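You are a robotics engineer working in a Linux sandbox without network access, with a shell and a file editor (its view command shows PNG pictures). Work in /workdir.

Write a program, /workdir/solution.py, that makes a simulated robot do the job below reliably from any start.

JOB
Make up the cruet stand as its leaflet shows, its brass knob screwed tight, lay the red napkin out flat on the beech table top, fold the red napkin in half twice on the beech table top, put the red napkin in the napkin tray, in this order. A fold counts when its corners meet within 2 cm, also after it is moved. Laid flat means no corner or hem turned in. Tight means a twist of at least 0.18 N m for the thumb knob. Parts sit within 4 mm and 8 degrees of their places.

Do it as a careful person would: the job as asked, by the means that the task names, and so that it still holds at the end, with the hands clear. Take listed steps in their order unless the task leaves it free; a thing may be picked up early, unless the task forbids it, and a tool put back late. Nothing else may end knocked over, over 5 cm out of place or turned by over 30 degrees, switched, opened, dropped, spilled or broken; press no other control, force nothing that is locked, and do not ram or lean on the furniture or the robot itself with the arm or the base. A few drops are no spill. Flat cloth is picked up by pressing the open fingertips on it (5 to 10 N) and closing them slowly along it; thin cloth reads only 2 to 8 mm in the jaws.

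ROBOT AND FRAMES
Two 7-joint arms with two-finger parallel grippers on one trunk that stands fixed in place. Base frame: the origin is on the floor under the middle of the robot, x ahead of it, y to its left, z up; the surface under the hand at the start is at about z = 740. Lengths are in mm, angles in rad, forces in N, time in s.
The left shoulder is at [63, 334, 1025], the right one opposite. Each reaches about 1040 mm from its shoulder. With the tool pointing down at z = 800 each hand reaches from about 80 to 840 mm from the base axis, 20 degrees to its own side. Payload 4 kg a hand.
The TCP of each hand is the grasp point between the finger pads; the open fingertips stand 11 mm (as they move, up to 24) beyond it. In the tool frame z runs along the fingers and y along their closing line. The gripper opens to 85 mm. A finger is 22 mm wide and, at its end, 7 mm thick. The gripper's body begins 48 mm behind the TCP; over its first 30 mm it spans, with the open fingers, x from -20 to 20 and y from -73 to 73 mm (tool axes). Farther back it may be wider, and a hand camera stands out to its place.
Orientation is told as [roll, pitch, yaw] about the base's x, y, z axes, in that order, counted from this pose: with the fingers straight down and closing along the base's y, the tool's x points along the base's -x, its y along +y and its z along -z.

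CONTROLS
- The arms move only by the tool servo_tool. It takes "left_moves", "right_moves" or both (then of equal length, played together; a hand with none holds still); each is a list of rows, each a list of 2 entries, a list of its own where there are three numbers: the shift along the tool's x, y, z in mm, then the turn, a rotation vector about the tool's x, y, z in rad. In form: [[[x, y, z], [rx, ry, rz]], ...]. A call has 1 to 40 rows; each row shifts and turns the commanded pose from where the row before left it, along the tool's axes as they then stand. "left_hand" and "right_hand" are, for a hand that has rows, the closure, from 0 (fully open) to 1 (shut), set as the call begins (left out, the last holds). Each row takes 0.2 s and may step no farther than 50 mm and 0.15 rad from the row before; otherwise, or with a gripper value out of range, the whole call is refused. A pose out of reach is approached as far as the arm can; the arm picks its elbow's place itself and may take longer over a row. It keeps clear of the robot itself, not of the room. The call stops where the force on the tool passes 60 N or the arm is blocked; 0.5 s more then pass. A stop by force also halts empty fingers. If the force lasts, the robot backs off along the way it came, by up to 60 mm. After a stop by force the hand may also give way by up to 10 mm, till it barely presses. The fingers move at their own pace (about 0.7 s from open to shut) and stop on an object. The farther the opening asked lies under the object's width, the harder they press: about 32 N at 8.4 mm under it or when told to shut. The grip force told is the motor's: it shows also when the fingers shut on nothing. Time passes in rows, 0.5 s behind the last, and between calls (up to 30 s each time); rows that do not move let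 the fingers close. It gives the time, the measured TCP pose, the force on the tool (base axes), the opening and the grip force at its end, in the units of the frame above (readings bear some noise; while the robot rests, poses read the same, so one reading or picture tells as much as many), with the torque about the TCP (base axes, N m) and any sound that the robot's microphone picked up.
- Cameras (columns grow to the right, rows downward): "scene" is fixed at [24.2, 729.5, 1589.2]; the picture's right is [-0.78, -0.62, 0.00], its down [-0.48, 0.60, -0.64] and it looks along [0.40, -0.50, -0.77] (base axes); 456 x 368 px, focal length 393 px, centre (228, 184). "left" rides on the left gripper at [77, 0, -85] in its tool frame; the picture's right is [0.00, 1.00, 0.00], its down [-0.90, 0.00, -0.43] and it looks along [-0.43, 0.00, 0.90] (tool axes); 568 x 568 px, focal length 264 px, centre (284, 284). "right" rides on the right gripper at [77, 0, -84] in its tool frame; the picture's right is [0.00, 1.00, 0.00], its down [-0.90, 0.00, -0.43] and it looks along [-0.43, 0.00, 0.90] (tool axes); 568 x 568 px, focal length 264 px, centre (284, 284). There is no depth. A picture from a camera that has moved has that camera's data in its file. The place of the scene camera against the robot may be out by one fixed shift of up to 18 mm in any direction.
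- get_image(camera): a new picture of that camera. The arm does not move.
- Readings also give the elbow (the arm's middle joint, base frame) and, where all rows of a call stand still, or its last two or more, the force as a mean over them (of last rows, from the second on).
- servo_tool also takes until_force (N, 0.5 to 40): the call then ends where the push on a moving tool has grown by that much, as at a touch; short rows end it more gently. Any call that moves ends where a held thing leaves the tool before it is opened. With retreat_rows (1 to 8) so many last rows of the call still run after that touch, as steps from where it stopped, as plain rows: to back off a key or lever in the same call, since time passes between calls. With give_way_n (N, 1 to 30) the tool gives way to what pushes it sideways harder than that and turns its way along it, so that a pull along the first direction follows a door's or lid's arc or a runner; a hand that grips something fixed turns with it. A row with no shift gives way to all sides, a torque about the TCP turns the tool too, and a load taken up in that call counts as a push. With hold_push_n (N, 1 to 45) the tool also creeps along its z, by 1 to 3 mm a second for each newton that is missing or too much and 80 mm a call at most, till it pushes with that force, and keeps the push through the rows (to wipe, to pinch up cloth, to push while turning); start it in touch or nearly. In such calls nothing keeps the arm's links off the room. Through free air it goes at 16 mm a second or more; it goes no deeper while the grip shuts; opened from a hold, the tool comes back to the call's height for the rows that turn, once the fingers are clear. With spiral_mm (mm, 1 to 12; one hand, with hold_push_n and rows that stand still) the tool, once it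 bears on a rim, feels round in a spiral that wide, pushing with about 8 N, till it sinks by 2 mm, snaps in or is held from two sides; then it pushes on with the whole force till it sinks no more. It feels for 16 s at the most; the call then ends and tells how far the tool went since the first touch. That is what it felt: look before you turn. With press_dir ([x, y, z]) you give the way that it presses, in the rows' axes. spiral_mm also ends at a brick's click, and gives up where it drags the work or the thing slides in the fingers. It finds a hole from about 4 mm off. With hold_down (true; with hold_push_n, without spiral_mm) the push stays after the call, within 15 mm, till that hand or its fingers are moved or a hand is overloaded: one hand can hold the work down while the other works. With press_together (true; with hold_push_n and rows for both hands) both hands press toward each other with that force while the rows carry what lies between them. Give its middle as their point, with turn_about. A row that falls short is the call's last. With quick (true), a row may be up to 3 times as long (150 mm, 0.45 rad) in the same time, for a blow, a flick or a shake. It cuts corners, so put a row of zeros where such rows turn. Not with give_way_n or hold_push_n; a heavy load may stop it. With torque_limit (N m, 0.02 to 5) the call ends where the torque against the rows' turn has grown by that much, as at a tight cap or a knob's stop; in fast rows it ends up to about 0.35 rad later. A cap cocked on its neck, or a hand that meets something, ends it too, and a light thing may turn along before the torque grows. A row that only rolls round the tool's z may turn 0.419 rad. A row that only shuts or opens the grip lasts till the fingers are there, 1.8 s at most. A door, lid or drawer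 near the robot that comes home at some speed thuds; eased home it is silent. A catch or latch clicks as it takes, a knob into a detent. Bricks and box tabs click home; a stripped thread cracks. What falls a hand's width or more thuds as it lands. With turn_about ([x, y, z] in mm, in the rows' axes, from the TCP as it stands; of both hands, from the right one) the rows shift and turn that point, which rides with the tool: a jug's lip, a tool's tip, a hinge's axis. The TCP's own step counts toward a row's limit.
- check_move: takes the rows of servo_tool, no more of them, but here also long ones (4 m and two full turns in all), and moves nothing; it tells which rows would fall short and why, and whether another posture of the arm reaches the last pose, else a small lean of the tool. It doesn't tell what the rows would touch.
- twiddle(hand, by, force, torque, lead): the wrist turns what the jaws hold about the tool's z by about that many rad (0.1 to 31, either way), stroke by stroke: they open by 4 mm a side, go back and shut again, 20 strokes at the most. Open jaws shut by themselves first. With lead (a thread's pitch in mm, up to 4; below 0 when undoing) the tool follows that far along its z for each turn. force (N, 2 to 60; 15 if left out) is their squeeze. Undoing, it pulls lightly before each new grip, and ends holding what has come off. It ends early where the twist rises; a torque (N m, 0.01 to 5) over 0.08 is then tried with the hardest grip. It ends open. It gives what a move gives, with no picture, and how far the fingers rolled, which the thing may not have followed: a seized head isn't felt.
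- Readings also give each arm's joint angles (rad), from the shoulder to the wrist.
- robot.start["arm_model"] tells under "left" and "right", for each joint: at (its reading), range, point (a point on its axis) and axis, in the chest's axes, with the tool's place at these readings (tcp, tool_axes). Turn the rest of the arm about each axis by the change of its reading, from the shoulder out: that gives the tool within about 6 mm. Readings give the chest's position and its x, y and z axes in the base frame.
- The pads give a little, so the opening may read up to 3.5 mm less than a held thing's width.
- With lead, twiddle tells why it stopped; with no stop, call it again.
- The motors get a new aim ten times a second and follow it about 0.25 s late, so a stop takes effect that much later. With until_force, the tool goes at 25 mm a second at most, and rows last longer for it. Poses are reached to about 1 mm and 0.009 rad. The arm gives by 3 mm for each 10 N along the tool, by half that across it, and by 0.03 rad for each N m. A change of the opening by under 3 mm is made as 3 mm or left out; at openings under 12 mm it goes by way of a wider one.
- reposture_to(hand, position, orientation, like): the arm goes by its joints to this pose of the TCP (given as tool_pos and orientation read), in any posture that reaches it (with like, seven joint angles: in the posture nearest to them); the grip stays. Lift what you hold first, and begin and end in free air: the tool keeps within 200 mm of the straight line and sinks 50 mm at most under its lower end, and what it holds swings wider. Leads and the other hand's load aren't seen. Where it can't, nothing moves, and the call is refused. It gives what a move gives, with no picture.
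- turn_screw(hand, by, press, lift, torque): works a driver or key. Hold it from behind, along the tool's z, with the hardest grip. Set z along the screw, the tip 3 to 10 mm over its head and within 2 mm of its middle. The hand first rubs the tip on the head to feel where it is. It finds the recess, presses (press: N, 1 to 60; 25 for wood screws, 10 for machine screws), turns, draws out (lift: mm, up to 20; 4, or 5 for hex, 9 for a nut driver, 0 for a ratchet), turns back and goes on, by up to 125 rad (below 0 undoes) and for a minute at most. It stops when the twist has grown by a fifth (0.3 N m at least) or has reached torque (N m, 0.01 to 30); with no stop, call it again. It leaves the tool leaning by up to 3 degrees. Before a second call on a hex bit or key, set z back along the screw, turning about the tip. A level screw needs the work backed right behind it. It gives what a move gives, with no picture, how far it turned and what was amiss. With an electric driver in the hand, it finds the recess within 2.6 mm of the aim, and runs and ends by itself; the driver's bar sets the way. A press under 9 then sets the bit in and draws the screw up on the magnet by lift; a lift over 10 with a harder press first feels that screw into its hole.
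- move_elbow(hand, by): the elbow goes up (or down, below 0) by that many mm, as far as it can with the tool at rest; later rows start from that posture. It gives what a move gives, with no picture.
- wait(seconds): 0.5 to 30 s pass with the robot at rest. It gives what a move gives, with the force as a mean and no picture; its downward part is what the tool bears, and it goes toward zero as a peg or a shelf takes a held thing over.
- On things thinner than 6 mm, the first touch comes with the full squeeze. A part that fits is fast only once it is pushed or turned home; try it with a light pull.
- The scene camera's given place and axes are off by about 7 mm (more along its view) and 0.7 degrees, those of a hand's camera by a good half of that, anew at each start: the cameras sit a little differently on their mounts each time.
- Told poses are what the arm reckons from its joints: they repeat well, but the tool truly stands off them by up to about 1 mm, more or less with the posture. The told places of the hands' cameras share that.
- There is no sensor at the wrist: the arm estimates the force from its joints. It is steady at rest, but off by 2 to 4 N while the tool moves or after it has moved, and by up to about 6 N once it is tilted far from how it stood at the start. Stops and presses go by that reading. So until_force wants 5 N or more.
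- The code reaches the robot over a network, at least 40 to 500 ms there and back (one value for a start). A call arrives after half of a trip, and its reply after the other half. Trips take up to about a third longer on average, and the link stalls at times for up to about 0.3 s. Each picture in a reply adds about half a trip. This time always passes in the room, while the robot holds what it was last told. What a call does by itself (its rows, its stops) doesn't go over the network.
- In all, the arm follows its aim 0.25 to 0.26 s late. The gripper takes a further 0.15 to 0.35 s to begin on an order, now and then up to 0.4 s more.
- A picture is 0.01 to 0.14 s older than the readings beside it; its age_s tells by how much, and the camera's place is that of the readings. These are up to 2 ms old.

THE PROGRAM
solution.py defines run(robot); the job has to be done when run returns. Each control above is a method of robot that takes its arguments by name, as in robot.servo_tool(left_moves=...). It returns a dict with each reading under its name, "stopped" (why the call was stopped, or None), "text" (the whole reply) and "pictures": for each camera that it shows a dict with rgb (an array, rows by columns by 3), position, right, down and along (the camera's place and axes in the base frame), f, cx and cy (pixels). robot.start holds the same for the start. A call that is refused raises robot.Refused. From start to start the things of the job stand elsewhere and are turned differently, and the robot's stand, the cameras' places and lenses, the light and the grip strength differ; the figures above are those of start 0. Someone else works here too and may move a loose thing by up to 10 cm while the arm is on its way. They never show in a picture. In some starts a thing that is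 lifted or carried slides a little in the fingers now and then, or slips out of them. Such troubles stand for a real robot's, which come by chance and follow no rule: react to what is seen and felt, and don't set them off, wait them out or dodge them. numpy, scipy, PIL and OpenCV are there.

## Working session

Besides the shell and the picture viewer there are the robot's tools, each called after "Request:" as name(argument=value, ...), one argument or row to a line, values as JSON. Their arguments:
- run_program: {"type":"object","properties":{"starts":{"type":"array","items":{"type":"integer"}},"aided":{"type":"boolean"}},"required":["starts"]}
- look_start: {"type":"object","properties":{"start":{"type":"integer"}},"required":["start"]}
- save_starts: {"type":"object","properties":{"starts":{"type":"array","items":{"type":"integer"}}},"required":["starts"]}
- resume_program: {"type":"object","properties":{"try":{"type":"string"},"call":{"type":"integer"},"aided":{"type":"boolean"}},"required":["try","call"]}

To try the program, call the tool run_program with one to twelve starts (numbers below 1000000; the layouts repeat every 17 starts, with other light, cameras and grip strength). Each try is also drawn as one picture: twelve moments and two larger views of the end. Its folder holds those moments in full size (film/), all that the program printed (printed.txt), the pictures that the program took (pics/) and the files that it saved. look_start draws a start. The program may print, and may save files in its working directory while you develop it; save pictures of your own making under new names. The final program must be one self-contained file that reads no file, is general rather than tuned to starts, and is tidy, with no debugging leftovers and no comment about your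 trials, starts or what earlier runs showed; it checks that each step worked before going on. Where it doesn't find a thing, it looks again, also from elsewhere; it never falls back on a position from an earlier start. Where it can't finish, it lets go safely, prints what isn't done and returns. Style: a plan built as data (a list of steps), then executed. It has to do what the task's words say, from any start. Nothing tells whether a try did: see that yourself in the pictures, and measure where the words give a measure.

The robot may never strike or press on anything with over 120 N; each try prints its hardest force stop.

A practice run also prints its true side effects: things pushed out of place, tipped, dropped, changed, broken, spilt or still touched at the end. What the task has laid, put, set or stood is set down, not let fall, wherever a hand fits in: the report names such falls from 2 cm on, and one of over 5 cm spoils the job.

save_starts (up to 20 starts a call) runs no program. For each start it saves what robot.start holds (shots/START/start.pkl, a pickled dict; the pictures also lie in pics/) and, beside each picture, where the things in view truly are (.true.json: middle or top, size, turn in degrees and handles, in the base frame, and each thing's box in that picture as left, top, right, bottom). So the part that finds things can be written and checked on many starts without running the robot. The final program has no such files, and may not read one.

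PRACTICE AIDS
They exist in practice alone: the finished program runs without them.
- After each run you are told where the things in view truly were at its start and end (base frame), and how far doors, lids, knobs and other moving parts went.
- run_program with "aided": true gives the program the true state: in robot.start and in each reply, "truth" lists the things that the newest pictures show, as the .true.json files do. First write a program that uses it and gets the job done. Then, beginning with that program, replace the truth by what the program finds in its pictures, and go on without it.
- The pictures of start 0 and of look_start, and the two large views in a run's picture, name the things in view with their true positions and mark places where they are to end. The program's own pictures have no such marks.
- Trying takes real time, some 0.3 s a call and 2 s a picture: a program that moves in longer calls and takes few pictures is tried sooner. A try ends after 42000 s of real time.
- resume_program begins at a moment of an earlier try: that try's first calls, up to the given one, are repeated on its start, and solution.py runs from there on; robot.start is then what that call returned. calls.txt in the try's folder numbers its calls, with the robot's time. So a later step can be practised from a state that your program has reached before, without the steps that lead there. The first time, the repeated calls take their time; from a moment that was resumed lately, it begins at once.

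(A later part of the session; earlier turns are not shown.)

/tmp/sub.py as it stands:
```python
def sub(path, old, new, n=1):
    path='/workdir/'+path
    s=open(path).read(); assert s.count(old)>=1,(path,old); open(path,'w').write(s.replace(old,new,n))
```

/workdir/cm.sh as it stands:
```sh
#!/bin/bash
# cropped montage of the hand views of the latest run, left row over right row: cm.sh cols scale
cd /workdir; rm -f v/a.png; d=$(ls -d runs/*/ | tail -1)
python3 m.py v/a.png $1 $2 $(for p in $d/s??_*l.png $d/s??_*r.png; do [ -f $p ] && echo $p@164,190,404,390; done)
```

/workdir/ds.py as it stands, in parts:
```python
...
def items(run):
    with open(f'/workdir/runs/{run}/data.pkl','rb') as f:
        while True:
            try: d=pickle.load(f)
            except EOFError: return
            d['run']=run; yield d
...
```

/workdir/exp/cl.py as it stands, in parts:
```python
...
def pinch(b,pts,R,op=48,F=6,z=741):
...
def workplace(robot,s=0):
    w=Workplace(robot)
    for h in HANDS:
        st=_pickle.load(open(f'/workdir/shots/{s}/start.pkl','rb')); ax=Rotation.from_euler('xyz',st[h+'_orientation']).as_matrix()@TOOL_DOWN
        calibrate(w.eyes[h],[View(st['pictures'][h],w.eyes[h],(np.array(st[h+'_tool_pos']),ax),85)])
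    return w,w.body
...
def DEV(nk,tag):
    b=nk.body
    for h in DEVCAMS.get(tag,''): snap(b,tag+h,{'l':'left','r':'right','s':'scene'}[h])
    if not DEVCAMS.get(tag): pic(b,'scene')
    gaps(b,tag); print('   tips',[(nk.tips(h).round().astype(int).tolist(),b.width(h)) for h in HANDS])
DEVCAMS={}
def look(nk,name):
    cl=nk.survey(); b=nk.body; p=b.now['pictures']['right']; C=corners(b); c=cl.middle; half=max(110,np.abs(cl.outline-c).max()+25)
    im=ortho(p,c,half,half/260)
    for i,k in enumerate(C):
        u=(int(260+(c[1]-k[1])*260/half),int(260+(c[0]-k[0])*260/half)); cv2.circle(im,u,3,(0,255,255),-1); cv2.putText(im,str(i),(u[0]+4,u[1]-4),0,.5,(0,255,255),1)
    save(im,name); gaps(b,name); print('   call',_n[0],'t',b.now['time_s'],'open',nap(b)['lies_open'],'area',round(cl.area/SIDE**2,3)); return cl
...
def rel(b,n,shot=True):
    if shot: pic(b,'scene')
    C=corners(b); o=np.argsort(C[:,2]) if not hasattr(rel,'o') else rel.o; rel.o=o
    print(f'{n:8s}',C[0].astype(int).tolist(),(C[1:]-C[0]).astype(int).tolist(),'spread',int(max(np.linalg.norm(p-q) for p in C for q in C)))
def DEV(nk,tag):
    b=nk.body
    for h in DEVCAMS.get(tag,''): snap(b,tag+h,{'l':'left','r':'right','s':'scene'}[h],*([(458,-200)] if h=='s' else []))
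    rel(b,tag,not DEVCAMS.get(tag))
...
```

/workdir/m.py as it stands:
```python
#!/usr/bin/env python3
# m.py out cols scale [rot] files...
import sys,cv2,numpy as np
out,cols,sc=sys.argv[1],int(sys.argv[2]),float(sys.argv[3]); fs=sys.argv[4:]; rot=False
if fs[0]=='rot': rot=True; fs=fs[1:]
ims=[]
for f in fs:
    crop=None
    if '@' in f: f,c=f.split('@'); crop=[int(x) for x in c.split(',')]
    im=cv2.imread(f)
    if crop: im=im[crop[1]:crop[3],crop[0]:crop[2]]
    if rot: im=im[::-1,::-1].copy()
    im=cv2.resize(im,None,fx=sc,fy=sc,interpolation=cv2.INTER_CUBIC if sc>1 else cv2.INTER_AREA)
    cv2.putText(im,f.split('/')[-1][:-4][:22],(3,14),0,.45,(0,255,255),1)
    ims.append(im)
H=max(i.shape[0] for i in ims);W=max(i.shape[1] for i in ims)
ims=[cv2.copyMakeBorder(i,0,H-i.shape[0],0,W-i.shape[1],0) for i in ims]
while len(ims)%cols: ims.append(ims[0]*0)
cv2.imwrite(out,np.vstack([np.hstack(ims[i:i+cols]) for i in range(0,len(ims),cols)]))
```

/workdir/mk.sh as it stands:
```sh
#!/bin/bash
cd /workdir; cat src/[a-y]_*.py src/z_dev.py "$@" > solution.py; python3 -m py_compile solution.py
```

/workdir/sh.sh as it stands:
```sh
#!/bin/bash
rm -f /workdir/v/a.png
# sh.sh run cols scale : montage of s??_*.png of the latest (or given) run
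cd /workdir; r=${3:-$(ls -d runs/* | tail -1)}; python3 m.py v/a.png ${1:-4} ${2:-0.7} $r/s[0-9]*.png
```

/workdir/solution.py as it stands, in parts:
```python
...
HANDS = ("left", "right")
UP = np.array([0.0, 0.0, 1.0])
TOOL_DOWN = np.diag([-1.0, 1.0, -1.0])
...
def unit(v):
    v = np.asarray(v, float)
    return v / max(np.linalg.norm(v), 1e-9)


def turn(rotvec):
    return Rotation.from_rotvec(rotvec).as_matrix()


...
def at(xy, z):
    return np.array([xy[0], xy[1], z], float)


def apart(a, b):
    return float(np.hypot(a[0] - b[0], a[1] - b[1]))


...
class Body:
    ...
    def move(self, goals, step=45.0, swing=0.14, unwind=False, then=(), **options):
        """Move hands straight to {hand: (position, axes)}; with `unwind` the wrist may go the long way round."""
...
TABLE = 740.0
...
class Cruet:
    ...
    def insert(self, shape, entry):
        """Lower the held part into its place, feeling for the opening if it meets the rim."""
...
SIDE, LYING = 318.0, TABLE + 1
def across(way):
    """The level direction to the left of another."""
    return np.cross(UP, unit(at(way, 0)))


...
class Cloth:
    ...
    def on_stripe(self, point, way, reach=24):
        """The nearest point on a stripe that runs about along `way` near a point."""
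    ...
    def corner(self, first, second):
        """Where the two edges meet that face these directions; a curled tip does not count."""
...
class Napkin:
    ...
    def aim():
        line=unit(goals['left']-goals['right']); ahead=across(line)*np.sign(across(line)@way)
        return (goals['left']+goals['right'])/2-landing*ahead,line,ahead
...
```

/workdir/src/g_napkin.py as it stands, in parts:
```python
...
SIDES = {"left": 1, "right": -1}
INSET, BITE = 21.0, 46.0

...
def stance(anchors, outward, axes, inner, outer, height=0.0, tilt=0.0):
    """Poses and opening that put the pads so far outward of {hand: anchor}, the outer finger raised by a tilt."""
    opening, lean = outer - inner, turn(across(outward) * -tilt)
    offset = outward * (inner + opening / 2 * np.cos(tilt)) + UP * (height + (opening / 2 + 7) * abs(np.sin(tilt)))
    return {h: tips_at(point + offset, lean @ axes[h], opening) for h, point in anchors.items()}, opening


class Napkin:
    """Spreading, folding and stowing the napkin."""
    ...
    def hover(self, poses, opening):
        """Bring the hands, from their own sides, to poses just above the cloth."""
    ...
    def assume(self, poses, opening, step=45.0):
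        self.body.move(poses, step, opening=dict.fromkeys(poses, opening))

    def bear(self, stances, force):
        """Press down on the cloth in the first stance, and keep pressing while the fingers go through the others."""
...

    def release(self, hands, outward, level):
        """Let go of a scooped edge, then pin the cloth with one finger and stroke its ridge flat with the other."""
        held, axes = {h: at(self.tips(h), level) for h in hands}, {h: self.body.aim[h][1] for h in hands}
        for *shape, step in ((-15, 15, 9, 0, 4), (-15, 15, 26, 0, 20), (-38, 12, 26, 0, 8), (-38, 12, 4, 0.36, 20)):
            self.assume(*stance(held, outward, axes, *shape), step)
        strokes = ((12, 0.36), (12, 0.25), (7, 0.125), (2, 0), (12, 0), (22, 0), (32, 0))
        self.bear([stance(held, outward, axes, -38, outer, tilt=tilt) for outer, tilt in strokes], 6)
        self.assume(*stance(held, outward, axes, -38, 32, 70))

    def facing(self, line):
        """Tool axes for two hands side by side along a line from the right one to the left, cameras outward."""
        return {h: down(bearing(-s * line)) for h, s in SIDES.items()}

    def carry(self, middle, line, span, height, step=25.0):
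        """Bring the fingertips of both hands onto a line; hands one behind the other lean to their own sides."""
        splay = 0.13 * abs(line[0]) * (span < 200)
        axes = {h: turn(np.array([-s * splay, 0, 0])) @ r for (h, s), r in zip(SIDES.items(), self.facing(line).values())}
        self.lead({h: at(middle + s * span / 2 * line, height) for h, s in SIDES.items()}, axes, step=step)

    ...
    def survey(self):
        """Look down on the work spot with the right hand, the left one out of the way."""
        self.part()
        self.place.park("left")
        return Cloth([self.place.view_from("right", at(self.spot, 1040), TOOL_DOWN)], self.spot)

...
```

Request:
resume_program(
  try="070_start0",
  call=242,
  aided=true,
)

```text
start 0: the program ran to its end; ended at 574 s after 47 calls; force stops 0; side effects: none; picture: runs/073_start0/film.png
truly, at the start (base frame, mm): cruet stand middle [625.0, 358.0, 803.0], turned -108.0 degrees; handle post middle [487.0, 543.0, 796.0], turned -90.0 degrees; salt shaker middle [344.0, 370.0, 778.0], turned -42.0 degrees; pepper shaker middle [376.0, 288.0, 778.0], turned 62.0 degrees; sesame oil cruet middle [481.0, 378.0, 784.0], turned -110.0 degrees; rice vinegar cruet middle [376.0, 443.0, 784.0], turned -11.0 degrees; thumb knob middle [441.0, 585.0, 751.0], turned -153.0 degrees; red napkin middle [765.0, -213.0, 770.0], its own corners [[749.0, -84.0, 759.0], [663.0, -251.0, 756.0], [801.0, -341.0, 757.0], [862.0, -172.0, 757.0]], 32% lying open; beech table top top [648.0, 100.0, 740.0], turned -90.0 degrees; napkin tray top [458.0, -220.0, 745.0], turned -90.0 degrees; napkin tray middle [458.0, -220.0, 754.0], turned -90.0 degrees; peg board middle [457.0, 543.0, 755.0], turned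 -90.0 degrees; leaflet middle [848.0, 332.0, 873.0], turned -89.0 degrees
truly, at the end (base frame, mm): cruet stand middle [625.0, 358.0, 803.0], turned -108.0 degrees; handle post middle [487.0, 543.0, 796.0], turned -90.0 degrees; salt shaker middle [344.0, 370.0, 778.0], turned -42.0 degrees; pepper shaker middle [335.0, 536.0, 778.0], turned 61.0 degrees; sesame oil cruet middle [481.0, 378.0, 784.0], turned -110.0 degrees; rice vinegar cruet middle [376.0, 443.0, 784.0], turned -11.0 degrees; thumb knob middle [441.0, 585.0, 751.0], turned -153.0 degrees; red napkin middle [448.0, 187.0, 745.0], its own corners [[341.0, 227.0, 746.0], [358.0, 236.0, 743.0], [361.0, 237.0, 745.0], [354.0, 220.0, 755.0]], 27% lying open; beech table top top [648.0, 100.0, 740.0], turned -90.0 degrees; napkin tray top [458.0, -220.0, 745.0], turned -90.0 degrees; peg board middle [457.0, 543.0, 755.0], turned -90.0 degrees
scooped  [[343, 222, 746], [360, 220, 743], [431, -36, 769], [423, -37, 742]]
   tips [([553, -10, 741], 6.3), ([437, -34, 741], 2.6)]
again left [495.  264.8 744. ] [-4.4 -3.7  3. ]
again right [342.  222.8 744. ] [-1.5 -0.5  3. ]
above    [[343, 222, 746], [360, 221, 743], [386, 141, 835], [375, 141, 809]]
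down     [343, 222, 745] [[18, 7, -1], [27, -37, 35], [17, -38, 9]] spread 57
   tips [([487, 220, 755], 2.3), ([373, 189, 754], 2.6)]
down at call 26
u0       [342, 226, 746] [[17, 8, -3], [30, 4, 16], [22, -26, 17]] spread 39
u1       [342, 228, 746] [[17, 7, -3], [22, 6, 10], [20, -25, 14]] spread 36
u2       [342, 227, 746] [[16, 9, -3], [19, 10, 0], [19, -22, 14]] spread 35
u3       [342, 227, 746] [[16, 9, -3], [19, 10, 0], [16, -15, 15]] spread 30
u4       [341, 227, 746] [[17, 9, -3], [20, 10, -2], [12, -5, 7]] spread 22
fold2    [[341, 227, 746], [358, 236, 743], [361, 237, 745], [354, 220, 755]] gaps [19, 20, 17, 3, 22, 20]
   call 47 t 573.0 open 0.27 area 0.238
end      [341, 227, 746] [[17, 9, -3], [20, 10, -1], [13, -7, 9]] spread 22
```

```bash
cd /workdir && ./cm.sh 5 1.4
```

```text
(no output)
```

View /workdir/v/a.png

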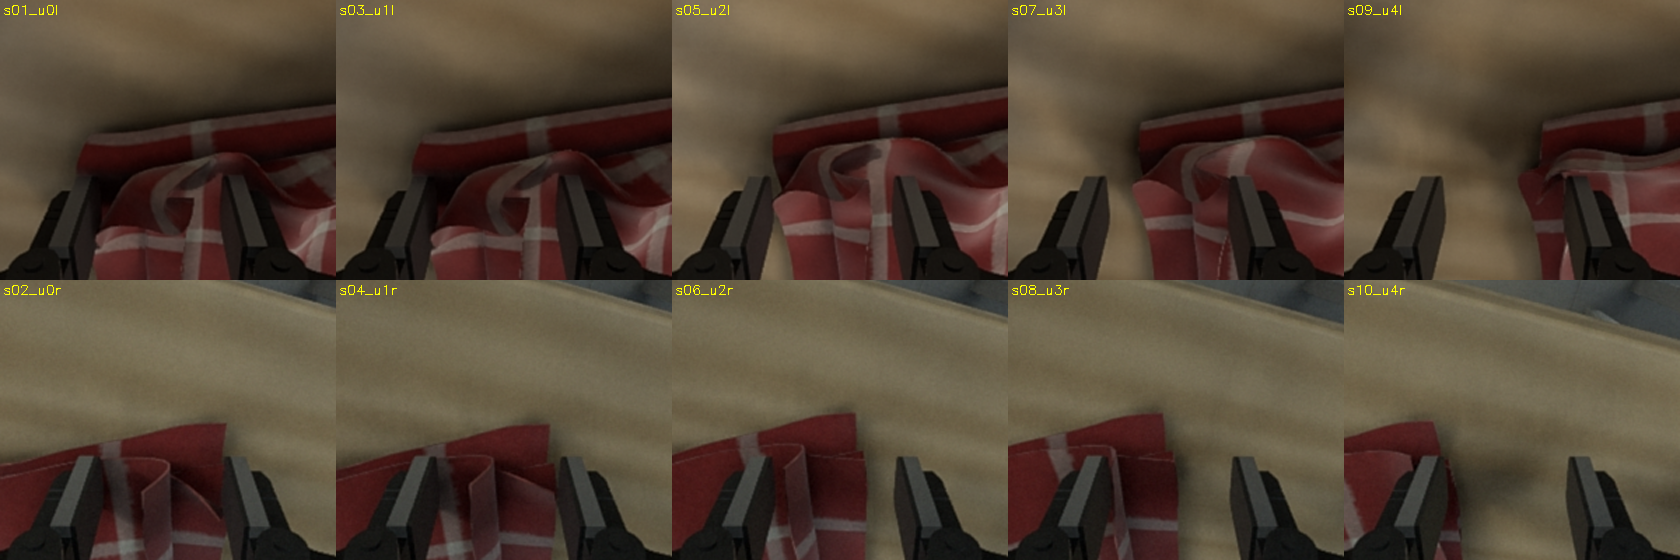

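View /workdir/runs/073_start0/s11_fold2.png

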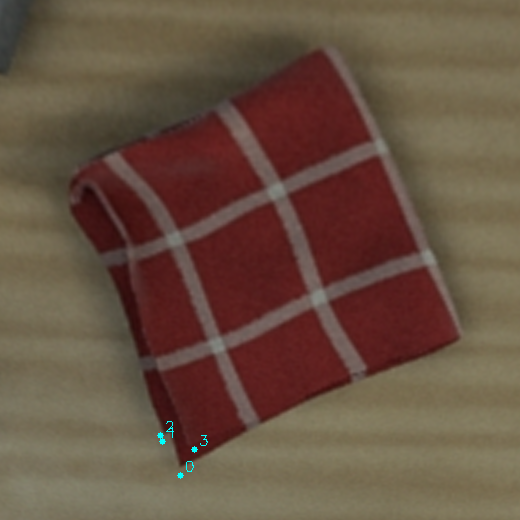

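```bash
cd /workdir; for r in 029 033 040 061 062 063; do echo $r; grep -iE "fold1|gaps" runs/${r}_start0/printed.txt | head -4 | cut -c1-190; done; grep -n "def fold" -A32 exp/old_foldline.txt | cut -c1-170
```

```text
029
pinched [[627, 275, 741], [349, 273, 749], [342, -43, 741], [624, -45, 741]] gaps [278, 282, 320, 316, 427, 420]
up [[490, 250, 783], [487, 243, 789], [493, -66, 781], [504, -65, 785]] gaps [9, 11, 315, 309, 316, 308]
fold1 call 24 open 0.52 [[472, 254, 743], [465, 247, 753], [455, -67, 741], [465, -64, 741]] sides [318, 14, 314, 10] diag [321, 311]
fold1 [[472, 254, 743], [465, 247, 753], [455, -67, 741], [465, -64, 741]] gaps [14, 10, 318, 314, 321, 311]
033
up [[647, 155, 778], [333, 187, 778], [323, 182, 776], [633, 146, 782]] gaps [315, 312, 17, 11, 325, 302]
fold1 call 22 open 0.51 [[648, 155, 741], [331, 152, 749], [321, 147, 741], [640, 145, 741]] sides [12, 317, 13, 319] diag [327, 309]
fold1 [[648, 155, 741], [331, 152, 749], [321, 147, 741], [640, 145, 741]] gaps [317, 319, 12, 13, 327, 309]
pinched [[629, 154, 741], [349, 146, 749], [334, 136, 741], [633, 133, 741]] gaps [280, 299, 21, 19, 295, 284]
040
fold1 call 45 open 0.51 [[649, 155, 741], [333, 156, 746], [322, 150, 741], [637, 117, 741]] sides [39, 316, 13, 316] diag [327, 306]
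fold1 0-3 [12, 38, 0] 1-2 [11, 6, 5] x [649, 333, 322, 637] z [741, 746, 741, 741] F [1.0, 2.0, -2.0] 39.6 85.1
061
fold1    [[472, 254, 743], [465, 247, 753], [455, -67, 741], [465, -64, 741]] gaps [14, 10, 318, 314, 321, 311]
ironed   [[474, 255, 744], [471, 250, 753], [458, -64, 741], [466, -61, 741]] gaps [10, 8, 316, 314, 319, 311]
062
fold1    [[648, 155, 741], [331, 152, 749], [321, 147, 741], [640, 145, 741]] gaps [317, 319, 12, 13, 327, 309]
hems     [[647, 151, 741], [332, 146, 748], [323, 141, 741], [639, 143, 741]] gaps [315, 316, 11, 12, 324, 307]
near     [[647, 151, 741], [333, 148, 749], [325, 140, 741], [639, 143, 741]] gaps [314, 314, 11, 13, 322, 306]
063
fold2    [[598, 168, 741], [593, 148, 741], [613, 130, 741], [613, 141, 741]] gaps [20, 11, 30, 26, 40, 21]
82:    def fold(self, points, way, goal, strokes, lean):
83-        """Lift the napkin by its middle line and draw it down along `way`, so that the fold ends at `goal`."""
84-        axes = self.facing(points)
85-        self.pinch(points, axes, strokes)
86-        start = {hand: self.tips(hand) for hand in HANDS}
87-        middle = (start["left"] + start["right"]) / 2
88-        hang = TABLE + SIDE / 2 - sum(stroke[0] - stroke[-1] for stroke in strokes) / 2
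89-
90-        def carry(point, height, tilt=0.0, step=20):
91-            leaned = {h: turn(across(way) * tilt) @ axes[h] for h in HANDS}
92-            self.lead({h: at(point + p - middle, height) for h, p in start.items()}, leaned, step=step)
93-
94-        carry(middle, TABLE + 60)
95-        DEV(self, "raised")
96-        carry(middle, hang + 25)
97-        DEV(self, "up")
98-        for back, height, tilt in ((200, hang + 25, 0), (190, hang + 8, 0), (110, hang - 18, 0), (20, TABLE + 26, 0), (10, TABLE + 14, 0), (0, TABLE + 12, lean)):
99-            carry(goal - back * way, height, tilt)
100-            DEV(self, f"b{back}")
101-        self.body.play({h: [self.body.aim[h]] for h in HANDS}, dict.fromkeys(HANDS, 24))
102-        DEV(self, "opened")
103-        carry(goal + 45 * way, TABLE + 45, lean)
104-        carry(goal + 45 * way, TABLE + 100, 0, 40)
105-
106-    def part(self):
107-        """Raise both hands off the cloth and draw each to its own side."""
108-        body = self.body
109-        here = {hand: body.aim[hand][0] for hand in HANDS}
110-        if apart(*here.values()) < 330:
111-            away = unit(at(here["left"] - here["right"], 0))
112-            for rise, spread in ((CLEAR + 20, 20 * away), (CLEAR + 60, 40 * away + [0, 110, 0])):
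113-                goals = {h: at(here[h] + s * spread, max(here[h][2], rise)) for h, s in SIDES.items()}
114-                body.move({h: (p, body.leaning(h, p, body.aim[h][1], 0.985)) for h, p in goals.items()})
```

```bash
cd /workdir && cat > /tmp/e.py <<'E'
import sys; sys.path.insert(0,'/tmp')
from sub import sub
sub('src/g_napkin.py','''    def carry(self, middle, line, span, height, step=25.0):
        """Bring the fingertips of both hands onto a line; hands one behind the other lean to their own sides."""
        splay = 0.13 * abs(line[0]) * (span < 200)
        axes = {h: turn(np.array([-s * splay, 0, 0])) @ r for (h, s), r in zip(SIDES.items(), self.facing(line).values())}
''','''    def carry(self, middle, line, span, height, step=25.0, lean=0.0):
        """Bring the fingertips of both hands onto a line; hands one behind the other lean to their own sides."""
        splay = 0.13 * abs(line[0]) * (span < 200)
        axes = {h: turn(lean * line - [SIDES[h] * splay, 0, 0]) @ r for h, r in self.facing(line).items()}
''')
sub('src/g_napkin.py','''    def release(self''','''    def pinch(self, points, closing, axes):
        """Gather the cloth at {hand: point} between the fingertips."""
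        poses, opening = stance({h: at(p, TABLE + 9) for h, p in points.items()}, closing, axes, -24, 24)
        self.hover(poses, opening)
        self.bear([(poses, opening), (poses, 0)], 6.5)

    def release(self''')
sub('src/g_napkin.py','''    def fold(self''','''    def halve(self, cloth, goal, way):
        """Lift the napkin by its middle stripe and draw it down along `way`, so that its hems end at `goal`."""
        side = across(way)
        middles = {h: (cloth.corner(way, s * side) + cloth.corner(-way, s * side)) / 2 for h, s in SIDES.items()}
        line = unit(middles["left"] - middles["right"])
        points = {h: cloth.on_stripe(middles[h] - s * 28 * line, line) for h, s in SIDES.items()}
        print("middles", middles, points)
        self.pinch(points, across(line), self.facing(line))
        DEV(self, "scooped")
        middle, span, hang = np.mean(list(points.values()), 0), apart(*points.values()), SIDE / 2 - 20
        self.carry(middle, line, span, TABLE + hang + 20)
        DEV(self, "up")
        for along, height in ((-50, hang + 20), (40, hang - 14), (hang - 22, 26), (hang - 10, 16)):
            self.carry(goal + along * way, side, span, TABLE + height, 20)
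            DEV(self, f"a{along}")
        self.carry(goal + hang * way, side, span, TABLE + 14, lean=LEAN)
        DEV(self, "down")
        self.assume(self.body.aim, 24)
        DEV(self, "opened")
        self.body.move({h: (self.body.aim[h][0] + 50 * way + 45 * UP, None) for h in HANDS}, 15)

    def fold(self''')
sub('src/g_napkin.py','INSET, BITE = 21.0, 46.0','INSET, BITE, LEAN = 21.0, 51.0, 0.55')
E
python3 /tmp/e.py; cat > exp/g14.py <<'E'
DEVCAMS.update(scooped='lr',down='lr')
def run(robot):
    w,b=workplace(robot); nk=Napkin(w); X,Y=np.eye(3)[:2]
    nk.spot=np.array([480.,110,741]); cl=nk.survey()
    nk.halve(cl,np.array([380.,75,741]),X)
    nk.spot=np.array([460.,80,741]); cl=look(nk,'fold1')
    nk.fold(cl,Y,2,np.array([460.,170,741]),-Y)
    nk.spot=np.array([460.,90,741]); cl=look(nk,'fold2'); rel(b,'end',False)
E
./mk.sh exp/cl.py exp/g14.py; python3 - <<'E'
import sys; sys.path.insert(0,'/workdir')
from solution import *
print((turn(0.55*np.array([0,1.,0]))@TOOL_DOWN)[:,2])
E
```

```text
[-0.52268723  0.         -0.85252452]
```

Request:
resume_program(
  try="060_start0",
  call=173,
  aided=true,
)

```text
start 0: the program crashed; ended at 465 s after 32 calls; force stops 0; side effects: none; picture: runs/074_start0/film.png
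truly, at the start (base frame, mm): cruet stand middle [625.0, 358.0, 803.0], turned -108.0 degrees; handle post middle [487.0, 543.0, 796.0], turned -90.0 degrees; salt shaker middle [344.0, 370.0, 778.0], turned -42.0 degrees; pepper shaker middle [376.0, 288.0, 778.0], turned 62.0 degrees; sesame oil cruet middle [481.0, 378.0, 784.0], turned -110.0 degrees; rice vinegar cruet middle [376.0, 443.0, 784.0], turned -11.0 degrees; thumb knob middle [441.0, 585.0, 751.0], turned -153.0 degrees; red napkin middle [765.0, -213.0, 770.0], its own corners [[749.0, -84.0, 759.0], [663.0, -251.0, 756.0], [801.0, -341.0, 757.0], [862.0, -172.0, 757.0]], 32% lying open; beech table top top [648.0, 100.0, 740.0], turned -90.0 degrees; napkin tray top [458.0, -220.0, 745.0], turned -90.0 degrees; napkin tray middle [458.0, -220.0, 754.0], turned -90.0 degrees; peg board middle [457.0, 543.0, 755.0], turned -90.0 degrees; leaflet middle [848.0, 332.0, 873.0], turned -89.0 degrees
truly, at the end (base frame, mm): cruet stand middle [625.0, 358.0, 803.0], turned -108.0 degrees; handle post middle [487.0, 543.0, 796.0], turned -90.0 degrees; salt shaker middle [344.0, 370.0, 778.0], turned -42.0 degrees; pepper shaker middle [335.0, 536.0, 778.0], turned 61.0 degrees; sesame oil cruet middle [481.0, 378.0, 784.0], turned -110.0 degrees; rice vinegar cruet middle [376.0, 443.0, 784.0], turned -11.0 degrees; thumb knob middle [441.0, 585.0, 751.0], turned -153.0 degrees; red napkin middle [454.0, 72.0, 743.0], its own corners [[379.0, 235.0, 745.0], [382.0, 231.0, 751.0], [377.0, -84.0, 741.0], [385.0, -83.0, 741.0]], 50% lying open; beech table top top [648.0, 100.0, 740.0], turned -90.0 degrees; napkin tray top [458.0, -220.0, 745.0], turned -90.0 degrees; napkin tray middle [458.0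, -220.0, 754.0], turned -90.0 degrees; linen basket middle [764.0, -214.0, 758.0], turned -111.0 degrees; leaflet middle [848.0, 332.0, 873.0], turned -89.0 degrees; peg board middle [457.0, 543.0, 755.0], turned -90.0 degrees; splash collar middle [423.0, -515.0, 753.0], turned -90.0 degrees
middles {'left': array([484.0189943 , 267.76364897, 741.        ]), 'right': array([485.42324905, -40.43413353, 741.        ])} {'left': array([478.14663285, 239.73660183, 741.        ]), 'right': array([482.29570392, -12.44809305, 741.        ])}
scooped  [[623, 276, 741], [345, 273, 748], [342, -45, 741], [623, -43, 741]]
   tips [([480, 240, 741], 2.3), ([482, -12, 741], 2.0)]
up       [[474, 274, 751], [469, 266, 755], [486, -45, 752], [503, -40, 754]]
a-50     [[336, 235, 754], [331, 226, 759], [344, -84, 759], [358, -80, 761]]
a40      [[370, 233, 746], [361, 227, 743], [365, -84, 741], [406, -78, 741]]
a117.0   [[376, 234, 744], [368, 226, 753], [375, -83, 750], [403, -78, 740]]
a129.0   [[376, 234, 745], [372, 228, 753], [375, -83, 750], [403, -78, 740]]
down     [[379, 235, 745], [383, 231, 751], [377, -84, 741], [385, -83, 741]]
   tips [([520, 200, 755], 2.3), ([518, -50, 755], 2.0)]
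opened   [[379, 235, 745], [382, 231, 751], [377, -84, 741], [385, -83, 741]]
Traceback (most recent call last):
  File "solution.py", line 1908, in run
    nk.spot=np.array([460.,80,741]); cl=look(nk,'fold1')
                                        ~~~~^^^^^^^^^^^^
  File "solution.py", line 1853, in look
    cl=nk.survey(); b=nk.body; p=b.now['pictures']['right']; C=corners(b); c=cl.middle; half=max(110,np.abs(cl.outline-c).max()+25)
  File "solution.py", line 1649, in survey
    self.part()
    ~~~~~~~~~^^
  File "solution.py", line 1645, in part
    body.move({h: (p, body.leaning(h, p, body.aim[h][1], 0.985)) for h, p in goals.items()})
    ~~~~~~~~~^^^^^^^^^^^^^^^^^^^^^^^^^^^^^^^^^^^^^^^^^^^^^^^^^^^^^^^^^^^^^^^^^^^^^^^^^^^^^^^
  File "solution.py", line 233, in move
    return self.play({h: glide(self.aim[h], g, count, spins[h]) for h, g in goals.items()}, **options)
           ~~~~~~~~~^^^^^^^^^^^^^^^^^^^^^^^^^^^^^^^^^^^^^^^^^^^^^^^^^^^^^^^^^^^^^^^^^^^^^^^^^^^^^^^^^^
  File "solution.py", line 1792, in _play2
    try: return _play(self,*a,**k)
                ~~~~~^^^^^^^^^^^^^
  File "solution.py", line 193, in play
    raise OutOfReach(f"the {hand} hand cannot reach {np.round(aim_p)}")
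<run_path>.OutOfReach: the left hand cannot reach [583. 351. 950.]
```

```bash
cd /workdir && ./sh.sh 5 0.6
```

```text
(no output)
```

View /workdir/v/a.png

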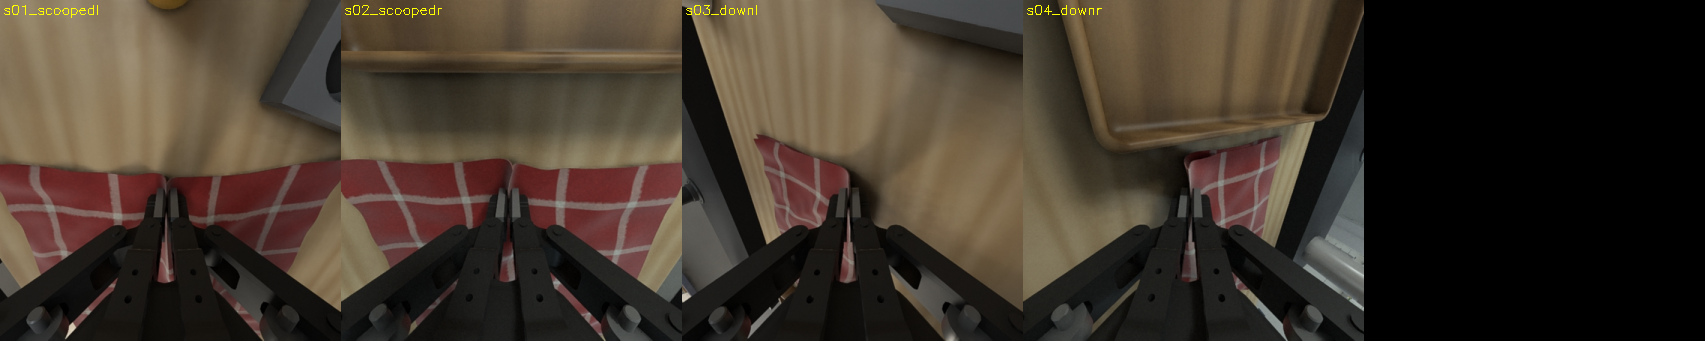

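```bash
cd /workdir && ls src exp && wc -l src/*.py && cat src/a_core.py
```

```text
exp:
c1.py
c2.py
c3.py
c4.py
cl.py
common.py
e1.py
e10.py
e2.py
e3.py
e4.py
e5.py
e6.py
e7.py
e8.py
e9.py
f1.py
f2.py
flip.py
g1.py
g10.py
g11.py
g12.py
g13.py
g14.py
g2.py
g3.py
g4.py
g5.py
g6.py
g7.py
g8.py
g9.py
k1.py
old_classical.txt
old_foldline.txt
old_slay1.txt
r1.py
t1.py
t2.py
t3.py

src:
a_core.py
b_vision.py
c_things.py
d_place.py
e_cruet.py
f_cloth.py
g_napkin.py
z_dev.py
  259 src/a_core.py
  219 src/b_vision.py
  378 src/c_things.py
   61 src/d_place.py
  493 src/e_cruet.py
   74 src/f_cloth.py
  180 src/g_napkin.py
   38 src/z_dev.py
 1702 total
"""Cruet stand and napkin: assemble the stand, then spread, fold and stow the napkin."""
import itertools

import cv2
import numpy as np
from scipy import ndimage, optimize
from scipy.spatial.transform import Rotation

HANDS = ("left", "right")
UP = np.array([0.0, 0.0, 1.0])
TOOL_DOWN = np.diag([-1.0, 1.0, -1.0])
STILL = [[0.0, 0.0, 0.0], [0.0, 0.0, 0.0]]
FULL_OPENING = 85.0


class Failed(Exception):
    """A step did not work out; the plan may try it again."""


class OutOfReach(Failed):
    """An arm fell short of a pose."""


# ---------------------------------------------------------------- geometry

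def unit(v):
    v = np.asarray(v, float)
    return v / max(np.linalg.norm(v), 1e-9)


def turn(rotvec):
    return Rotation.from_rotvec(rotvec).as_matrix()


def rotvec_of(matrix):
    return Rotation.from_matrix(matrix).as_rotvec()


def wrap(angle):
    return (angle + np.pi) % (2 * np.pi) - np.pi


def heading(angle):
    return np.array([np.cos(angle), np.sin(angle), 0.0])


def bearing(v):
    return float(np.arctan2(v[1], v[0]))


def at(xy, z):
    return np.array([xy[0], xy[1], z], float)


def apart(a, b):
    return float(np.hypot(a[0] - b[0], a[1] - b[1]))


def down(yaw=0.0, lean=0.0, toward=None):
    """Tool axes: fingers down, camera trailing behind heading `yaw`, tips leaning `toward` a heading."""
    toward = yaw if toward is None else toward
    return turn(np.cross(heading(toward), UP) * lean) @ turn(UP * yaw) @ TOOL_DOWN


def tip_reach(opening):
    """How far the fingertips stand beyond the TCP at this opening."""
    return float(np.interp(opening, [0, 20, 36, 50, 65, 85], [24.0, 23.8, 22.5, 20.5, 17.5, 11.0]))


# ---------------------------------------------------------------- arm model

class Arm:
    """Kinematics of one arm, to foresee what it reaches and how its wrist winds up."""

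    def __init__(self, model, chest):
        self.zero = np.array(model["at"])
        self.limit = np.array(model["range"])
        self.points = np.array(model["point"]) + chest
        self.axes = np.array([unit(a) for a in model["axis"]])
        self.tcp = np.array(model["tcp"]) + chest
        self.tool = Rotation.from_matrix(np.array(model["tool_axes"]).T).as_matrix()
        self.shoulder = self.points[1]

    def forward(self, q):
        spins = turn(self.axes * (q - self.zero)[:, None])
        rot, shift, points, axes = np.eye(3), np.zeros(3), [], []
        for spin, point, axis in zip(spins, self.points, self.axes):
            points.append(rot @ point + shift)
            axes.append(rot @ axis)
            shift = shift + rot @ (point - spin @ point)
            rot = rot @ spin
        return rot @ self.tcp + shift, rot @ self.tool, np.array(points), np.array(axes)

    def follow(self, q, poses):
        """Joint angles after tracking these poses with an endless last joint, and the worst miss in mm."""
        q, worst = np.array(q, float), 0.0
        low, high = self.limit[:6, 0] + 0.05, self.limit[:6, 1] - 0.05
        low[3] = 0.25
        for position, axes in poses:
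            for _ in range(8):
                p, r, points, joints = self.forward(q)
                error = np.r_[(position - p) / 300, rotvec_of(axes @ r.T)]
                if np.linalg.norm(error) < 0.004:
                    break
                jac = np.vstack([np.cross(joints, p - points).T / 300, joints.T])
                ease = np.r_[np.clip(np.minimum(q[:6] - low, high - q[:6]) / 0.3, 0.15, 1), 1]
                step = ease * (jac.T @ np.linalg.solve(jac * ease @ jac.T + 2e-3 * np.eye(6), error))
                q += step / max(1.0, np.abs(step).max() / 0.4)
                q[:6] = np.clip(q[:6], low, high)
            worst = max(worst, 300 * np.linalg.norm(error))
        return q, worst

    def stretch(self, position, axes):
        """Share of the arm's length that it takes to put the wrist behind this pose."""
        hand = np.linalg.norm(self.tcp - self.points[5])
        length = np.linalg.norm(self.points[3] - self.points[1]) + np.linalg.norm(self.points[5] - self.points[3])
        return np.linalg.norm(position - hand * axes[:, 2] - self.shoulder) / length


# ---------------------------------------------------------------- motion

def glide(start, end, count, spin=0):
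    """Poses on the straight way from one pose to another, with `spin` more full turns of the wrist."""
    swing = rotvec_of(start[1].T @ end[1])
    return [(start[0] + (end[0] - start[0]) * t, start[1] @ turn(swing * t) @ turn(UP * 2 * np.pi * spin * t))
            for t in np.arange(1, count + 1) / count]


def rows_along(start, path):
    """The servo rows that lead from a pose through these others."""
    return [[(r.T @ (position - p)).tolist(), rotvec_of(r.T @ axes).tolist()]
            for (p, r), (position, axes) in zip([start, *path], path)]


def rows_needed(start, end, step, spin=0, swing=0.14):
    twist = rotvec_of(start[1].T @ end[1])
    angle = np.hypot(np.linalg.norm(twist[:2]), twist[2] + 2 * np.pi * spin)
    if spin:
        angle += np.linalg.norm(twist[:2])
    return int(max(1, np.ceil(np.linalg.norm(end[0] - start[0]) / step), np.ceil(angle / swing)))


class Body:
    """The robot's two hands: readings, the poses last commanded, and moves in the base frame."""

    def __init__(self, robot):
        self.robot = robot
        self.now = dict(robot.start)
        chest = np.array(self.now["chest position"], float)
        self.arms = {h: Arm(robot.start["arm_model"][h], chest) for h in HANDS}
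        self.aim = {h: self.pose(h) for h in HANDS}
        self.first_joints = {h: self.joints(h) for h in HANDS}

    def pose(self, hand):
        axes = Rotation.from_euler("xyz", self.now[hand + "_orientation"]).as_matrix() @ TOOL_DOWN
        return np.array(self.now[hand + "_tool_pos"], float), axes

    def width(self, hand):
        return self.now[hand + "_grip_width"]

    def force(self, hand):
        return np.array(self.now[hand + "_wrist_force"], float)

    def joints(self, hand):
        return np.array(self.now[hand + "_joint angles"], float)

    def call(self, control, **arguments):
        try:
            reply = getattr(self.robot, control)(**arguments)
        except self.robot.Refused as refusal:
            raise Failed(f"{control} was refused: {refusal}") from refusal
        self.now.update(reply)
        return reply

    def play(self, paths, opening=None, **options):
        """Lead the hands through these poses, one a row. Tells whether an awaited touch ended the move."""
        for hand, width in (opening or {}).items():
            options[hand + "_hand"] = float(np.clip(1 - width / FULL_OPENING, 0, 1))
        total = len(next(iter(paths.values())))
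        for first in range(0, total, 40):
            moves = {}
            for hand, path in paths.items():
                moves[hand + "_moves"] = rows_along(self.aim[hand], path[first:first + 40])
                self.aim[hand] = path[first:first + 40][-1]
            reply = self.call("servo_tool", **moves, **options)
            stopped = reply["stopped"]
            for hand in paths:
                (p, r), (aim_p, aim_r) = self.pose(hand), self.aim[hand]
                miss = max(np.linalg.norm(p - aim_p), 100 * np.linalg.norm(rotvec_of(r.T @ aim_r)))
                if stopped or miss > 2.5:
                    self.aim[hand] = (p, r)
                if miss > 10 and not stopped and any(hand in key and "out of reach" in key for key in reply):
                    raise OutOfReach(f"the {hand} hand cannot reach {np.round(aim_p)}")
            if stopped and ("spiral_mm" in options or "until_force" in options and "changed by" in stopped):
                return True
            if stopped:
                raise Failed(stopped)
        return False

    def reaches(self, hand, poses):
        """Ask the robot whether the hand gets through these poses from where it is."""
        reply = self.robot.check_move(**{hand + "_moves": rows_along(self.aim[hand], poses)})
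        return "fall short" not in reply["text"]

    def untangle(self, hand):
        """Bring an arm whose wrist is at its end back into its first posture, fingers down."""
        position = self.pose(hand)[0]
        self.call("reposture_to", hand=hand, position=at(position, max(position[2] + 60, 1000)).tolist(),
                  orientation=[0, 0, 0], like=self.first_joints[hand].tolist())
        self.aim[hand] = self.pose(hand)

    def foresee(self, hand, poses):
        """Joint angles and worst miss if the hand went through these poses by the short way."""
        way, last = [], self.aim[hand]
        for pose in poses:
            way += glide(last, pose, rows_needed(last, pose, 80, swing=0.35))
            last = pose
        return self.arms[hand].follow(self.joints(hand), way)

    def move(self, goals, step=45.0, swing=0.14, unwind=False, then=(), **options):
        """Move hands straight to {hand: (position, axes)}; with `unwind` the wrist may go the long way round."""
        goals = {h: (np.array(p, float), self.aim[h][1] if r is None else r) for h, (p, r) in goals.items()}
        spins = dict.fromkeys(goals, 0)
        if unwind:
            for hand, goal in goals.items():
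                joints = np.array([self.foresee(hand, [goal, *then][:n + 1])[0] for n in range(len(then) + 1)])
                winding = joints[:, 6] + 0.85 * joints[:, 4]
                middle = (winding.max() + winding.min()) / 2
                if np.abs(joints[:, 6]).max() > 2.6 and abs(middle) > np.pi + 0.2:
                    arm = self.arms[hand]
                    spins[hand] = -int(np.sign(middle) * np.sign(arm.axes[6] @ arm.tool[:, 2]))
        count = max(rows_needed(self.aim[h], g, step, spins[h], swing) for h, g in goals.items())
        return self.play({h: glide(self.aim[h], g, count, spins[h]) for h, g in goals.items()}, **options)

    def go(self, hand, position, axes=None, opening=None, **options):
        opening = None if opening is None else {hand: opening}
        return self.move({hand: (position, axes)}, opening=opening, **options)

    def shift(self, hand, by, **options):
        return self.go(hand, self.aim[hand][0] + np.array(by, float), **options)

    def jaws(self, hand, opening, rows=1, **options):
        return self.play({hand: [self.aim[hand]] * rows}, {hand: opening}, **options)

    def leaning(self, hand, position, axes, most=0.97):
        """These axes, with the fingers leaned away from the shoulder as far as it takes to reach a position."""
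        arm = self.arms[hand]
        hinge = np.cross(heading(bearing(position - arm.shoulder)), UP)
        leaned = [turn(hinge * lean) @ axes for lean in np.arange(0, 0.9, 0.04)]
        return next((r for r in leaned if arm.stretch(position, r) < most), leaned[-1])

    def settle(self, hand, position, axes, within=0.6):
        """Trim the commanded pose till the measured one is where it should be."""
        for _ in range(4):
            p, r = self.pose(hand)
            if np.linalg.norm(position - p) < within and np.linalg.norm(rotvec_of(r.T @ axes)) < 0.008:
                break
            aim_p, aim_r = self.aim[hand]
            self.go(hand, aim_p + 0.8 * (position - p), turn(0.8 * rotvec_of(axes @ r.T)) @ aim_r)
```

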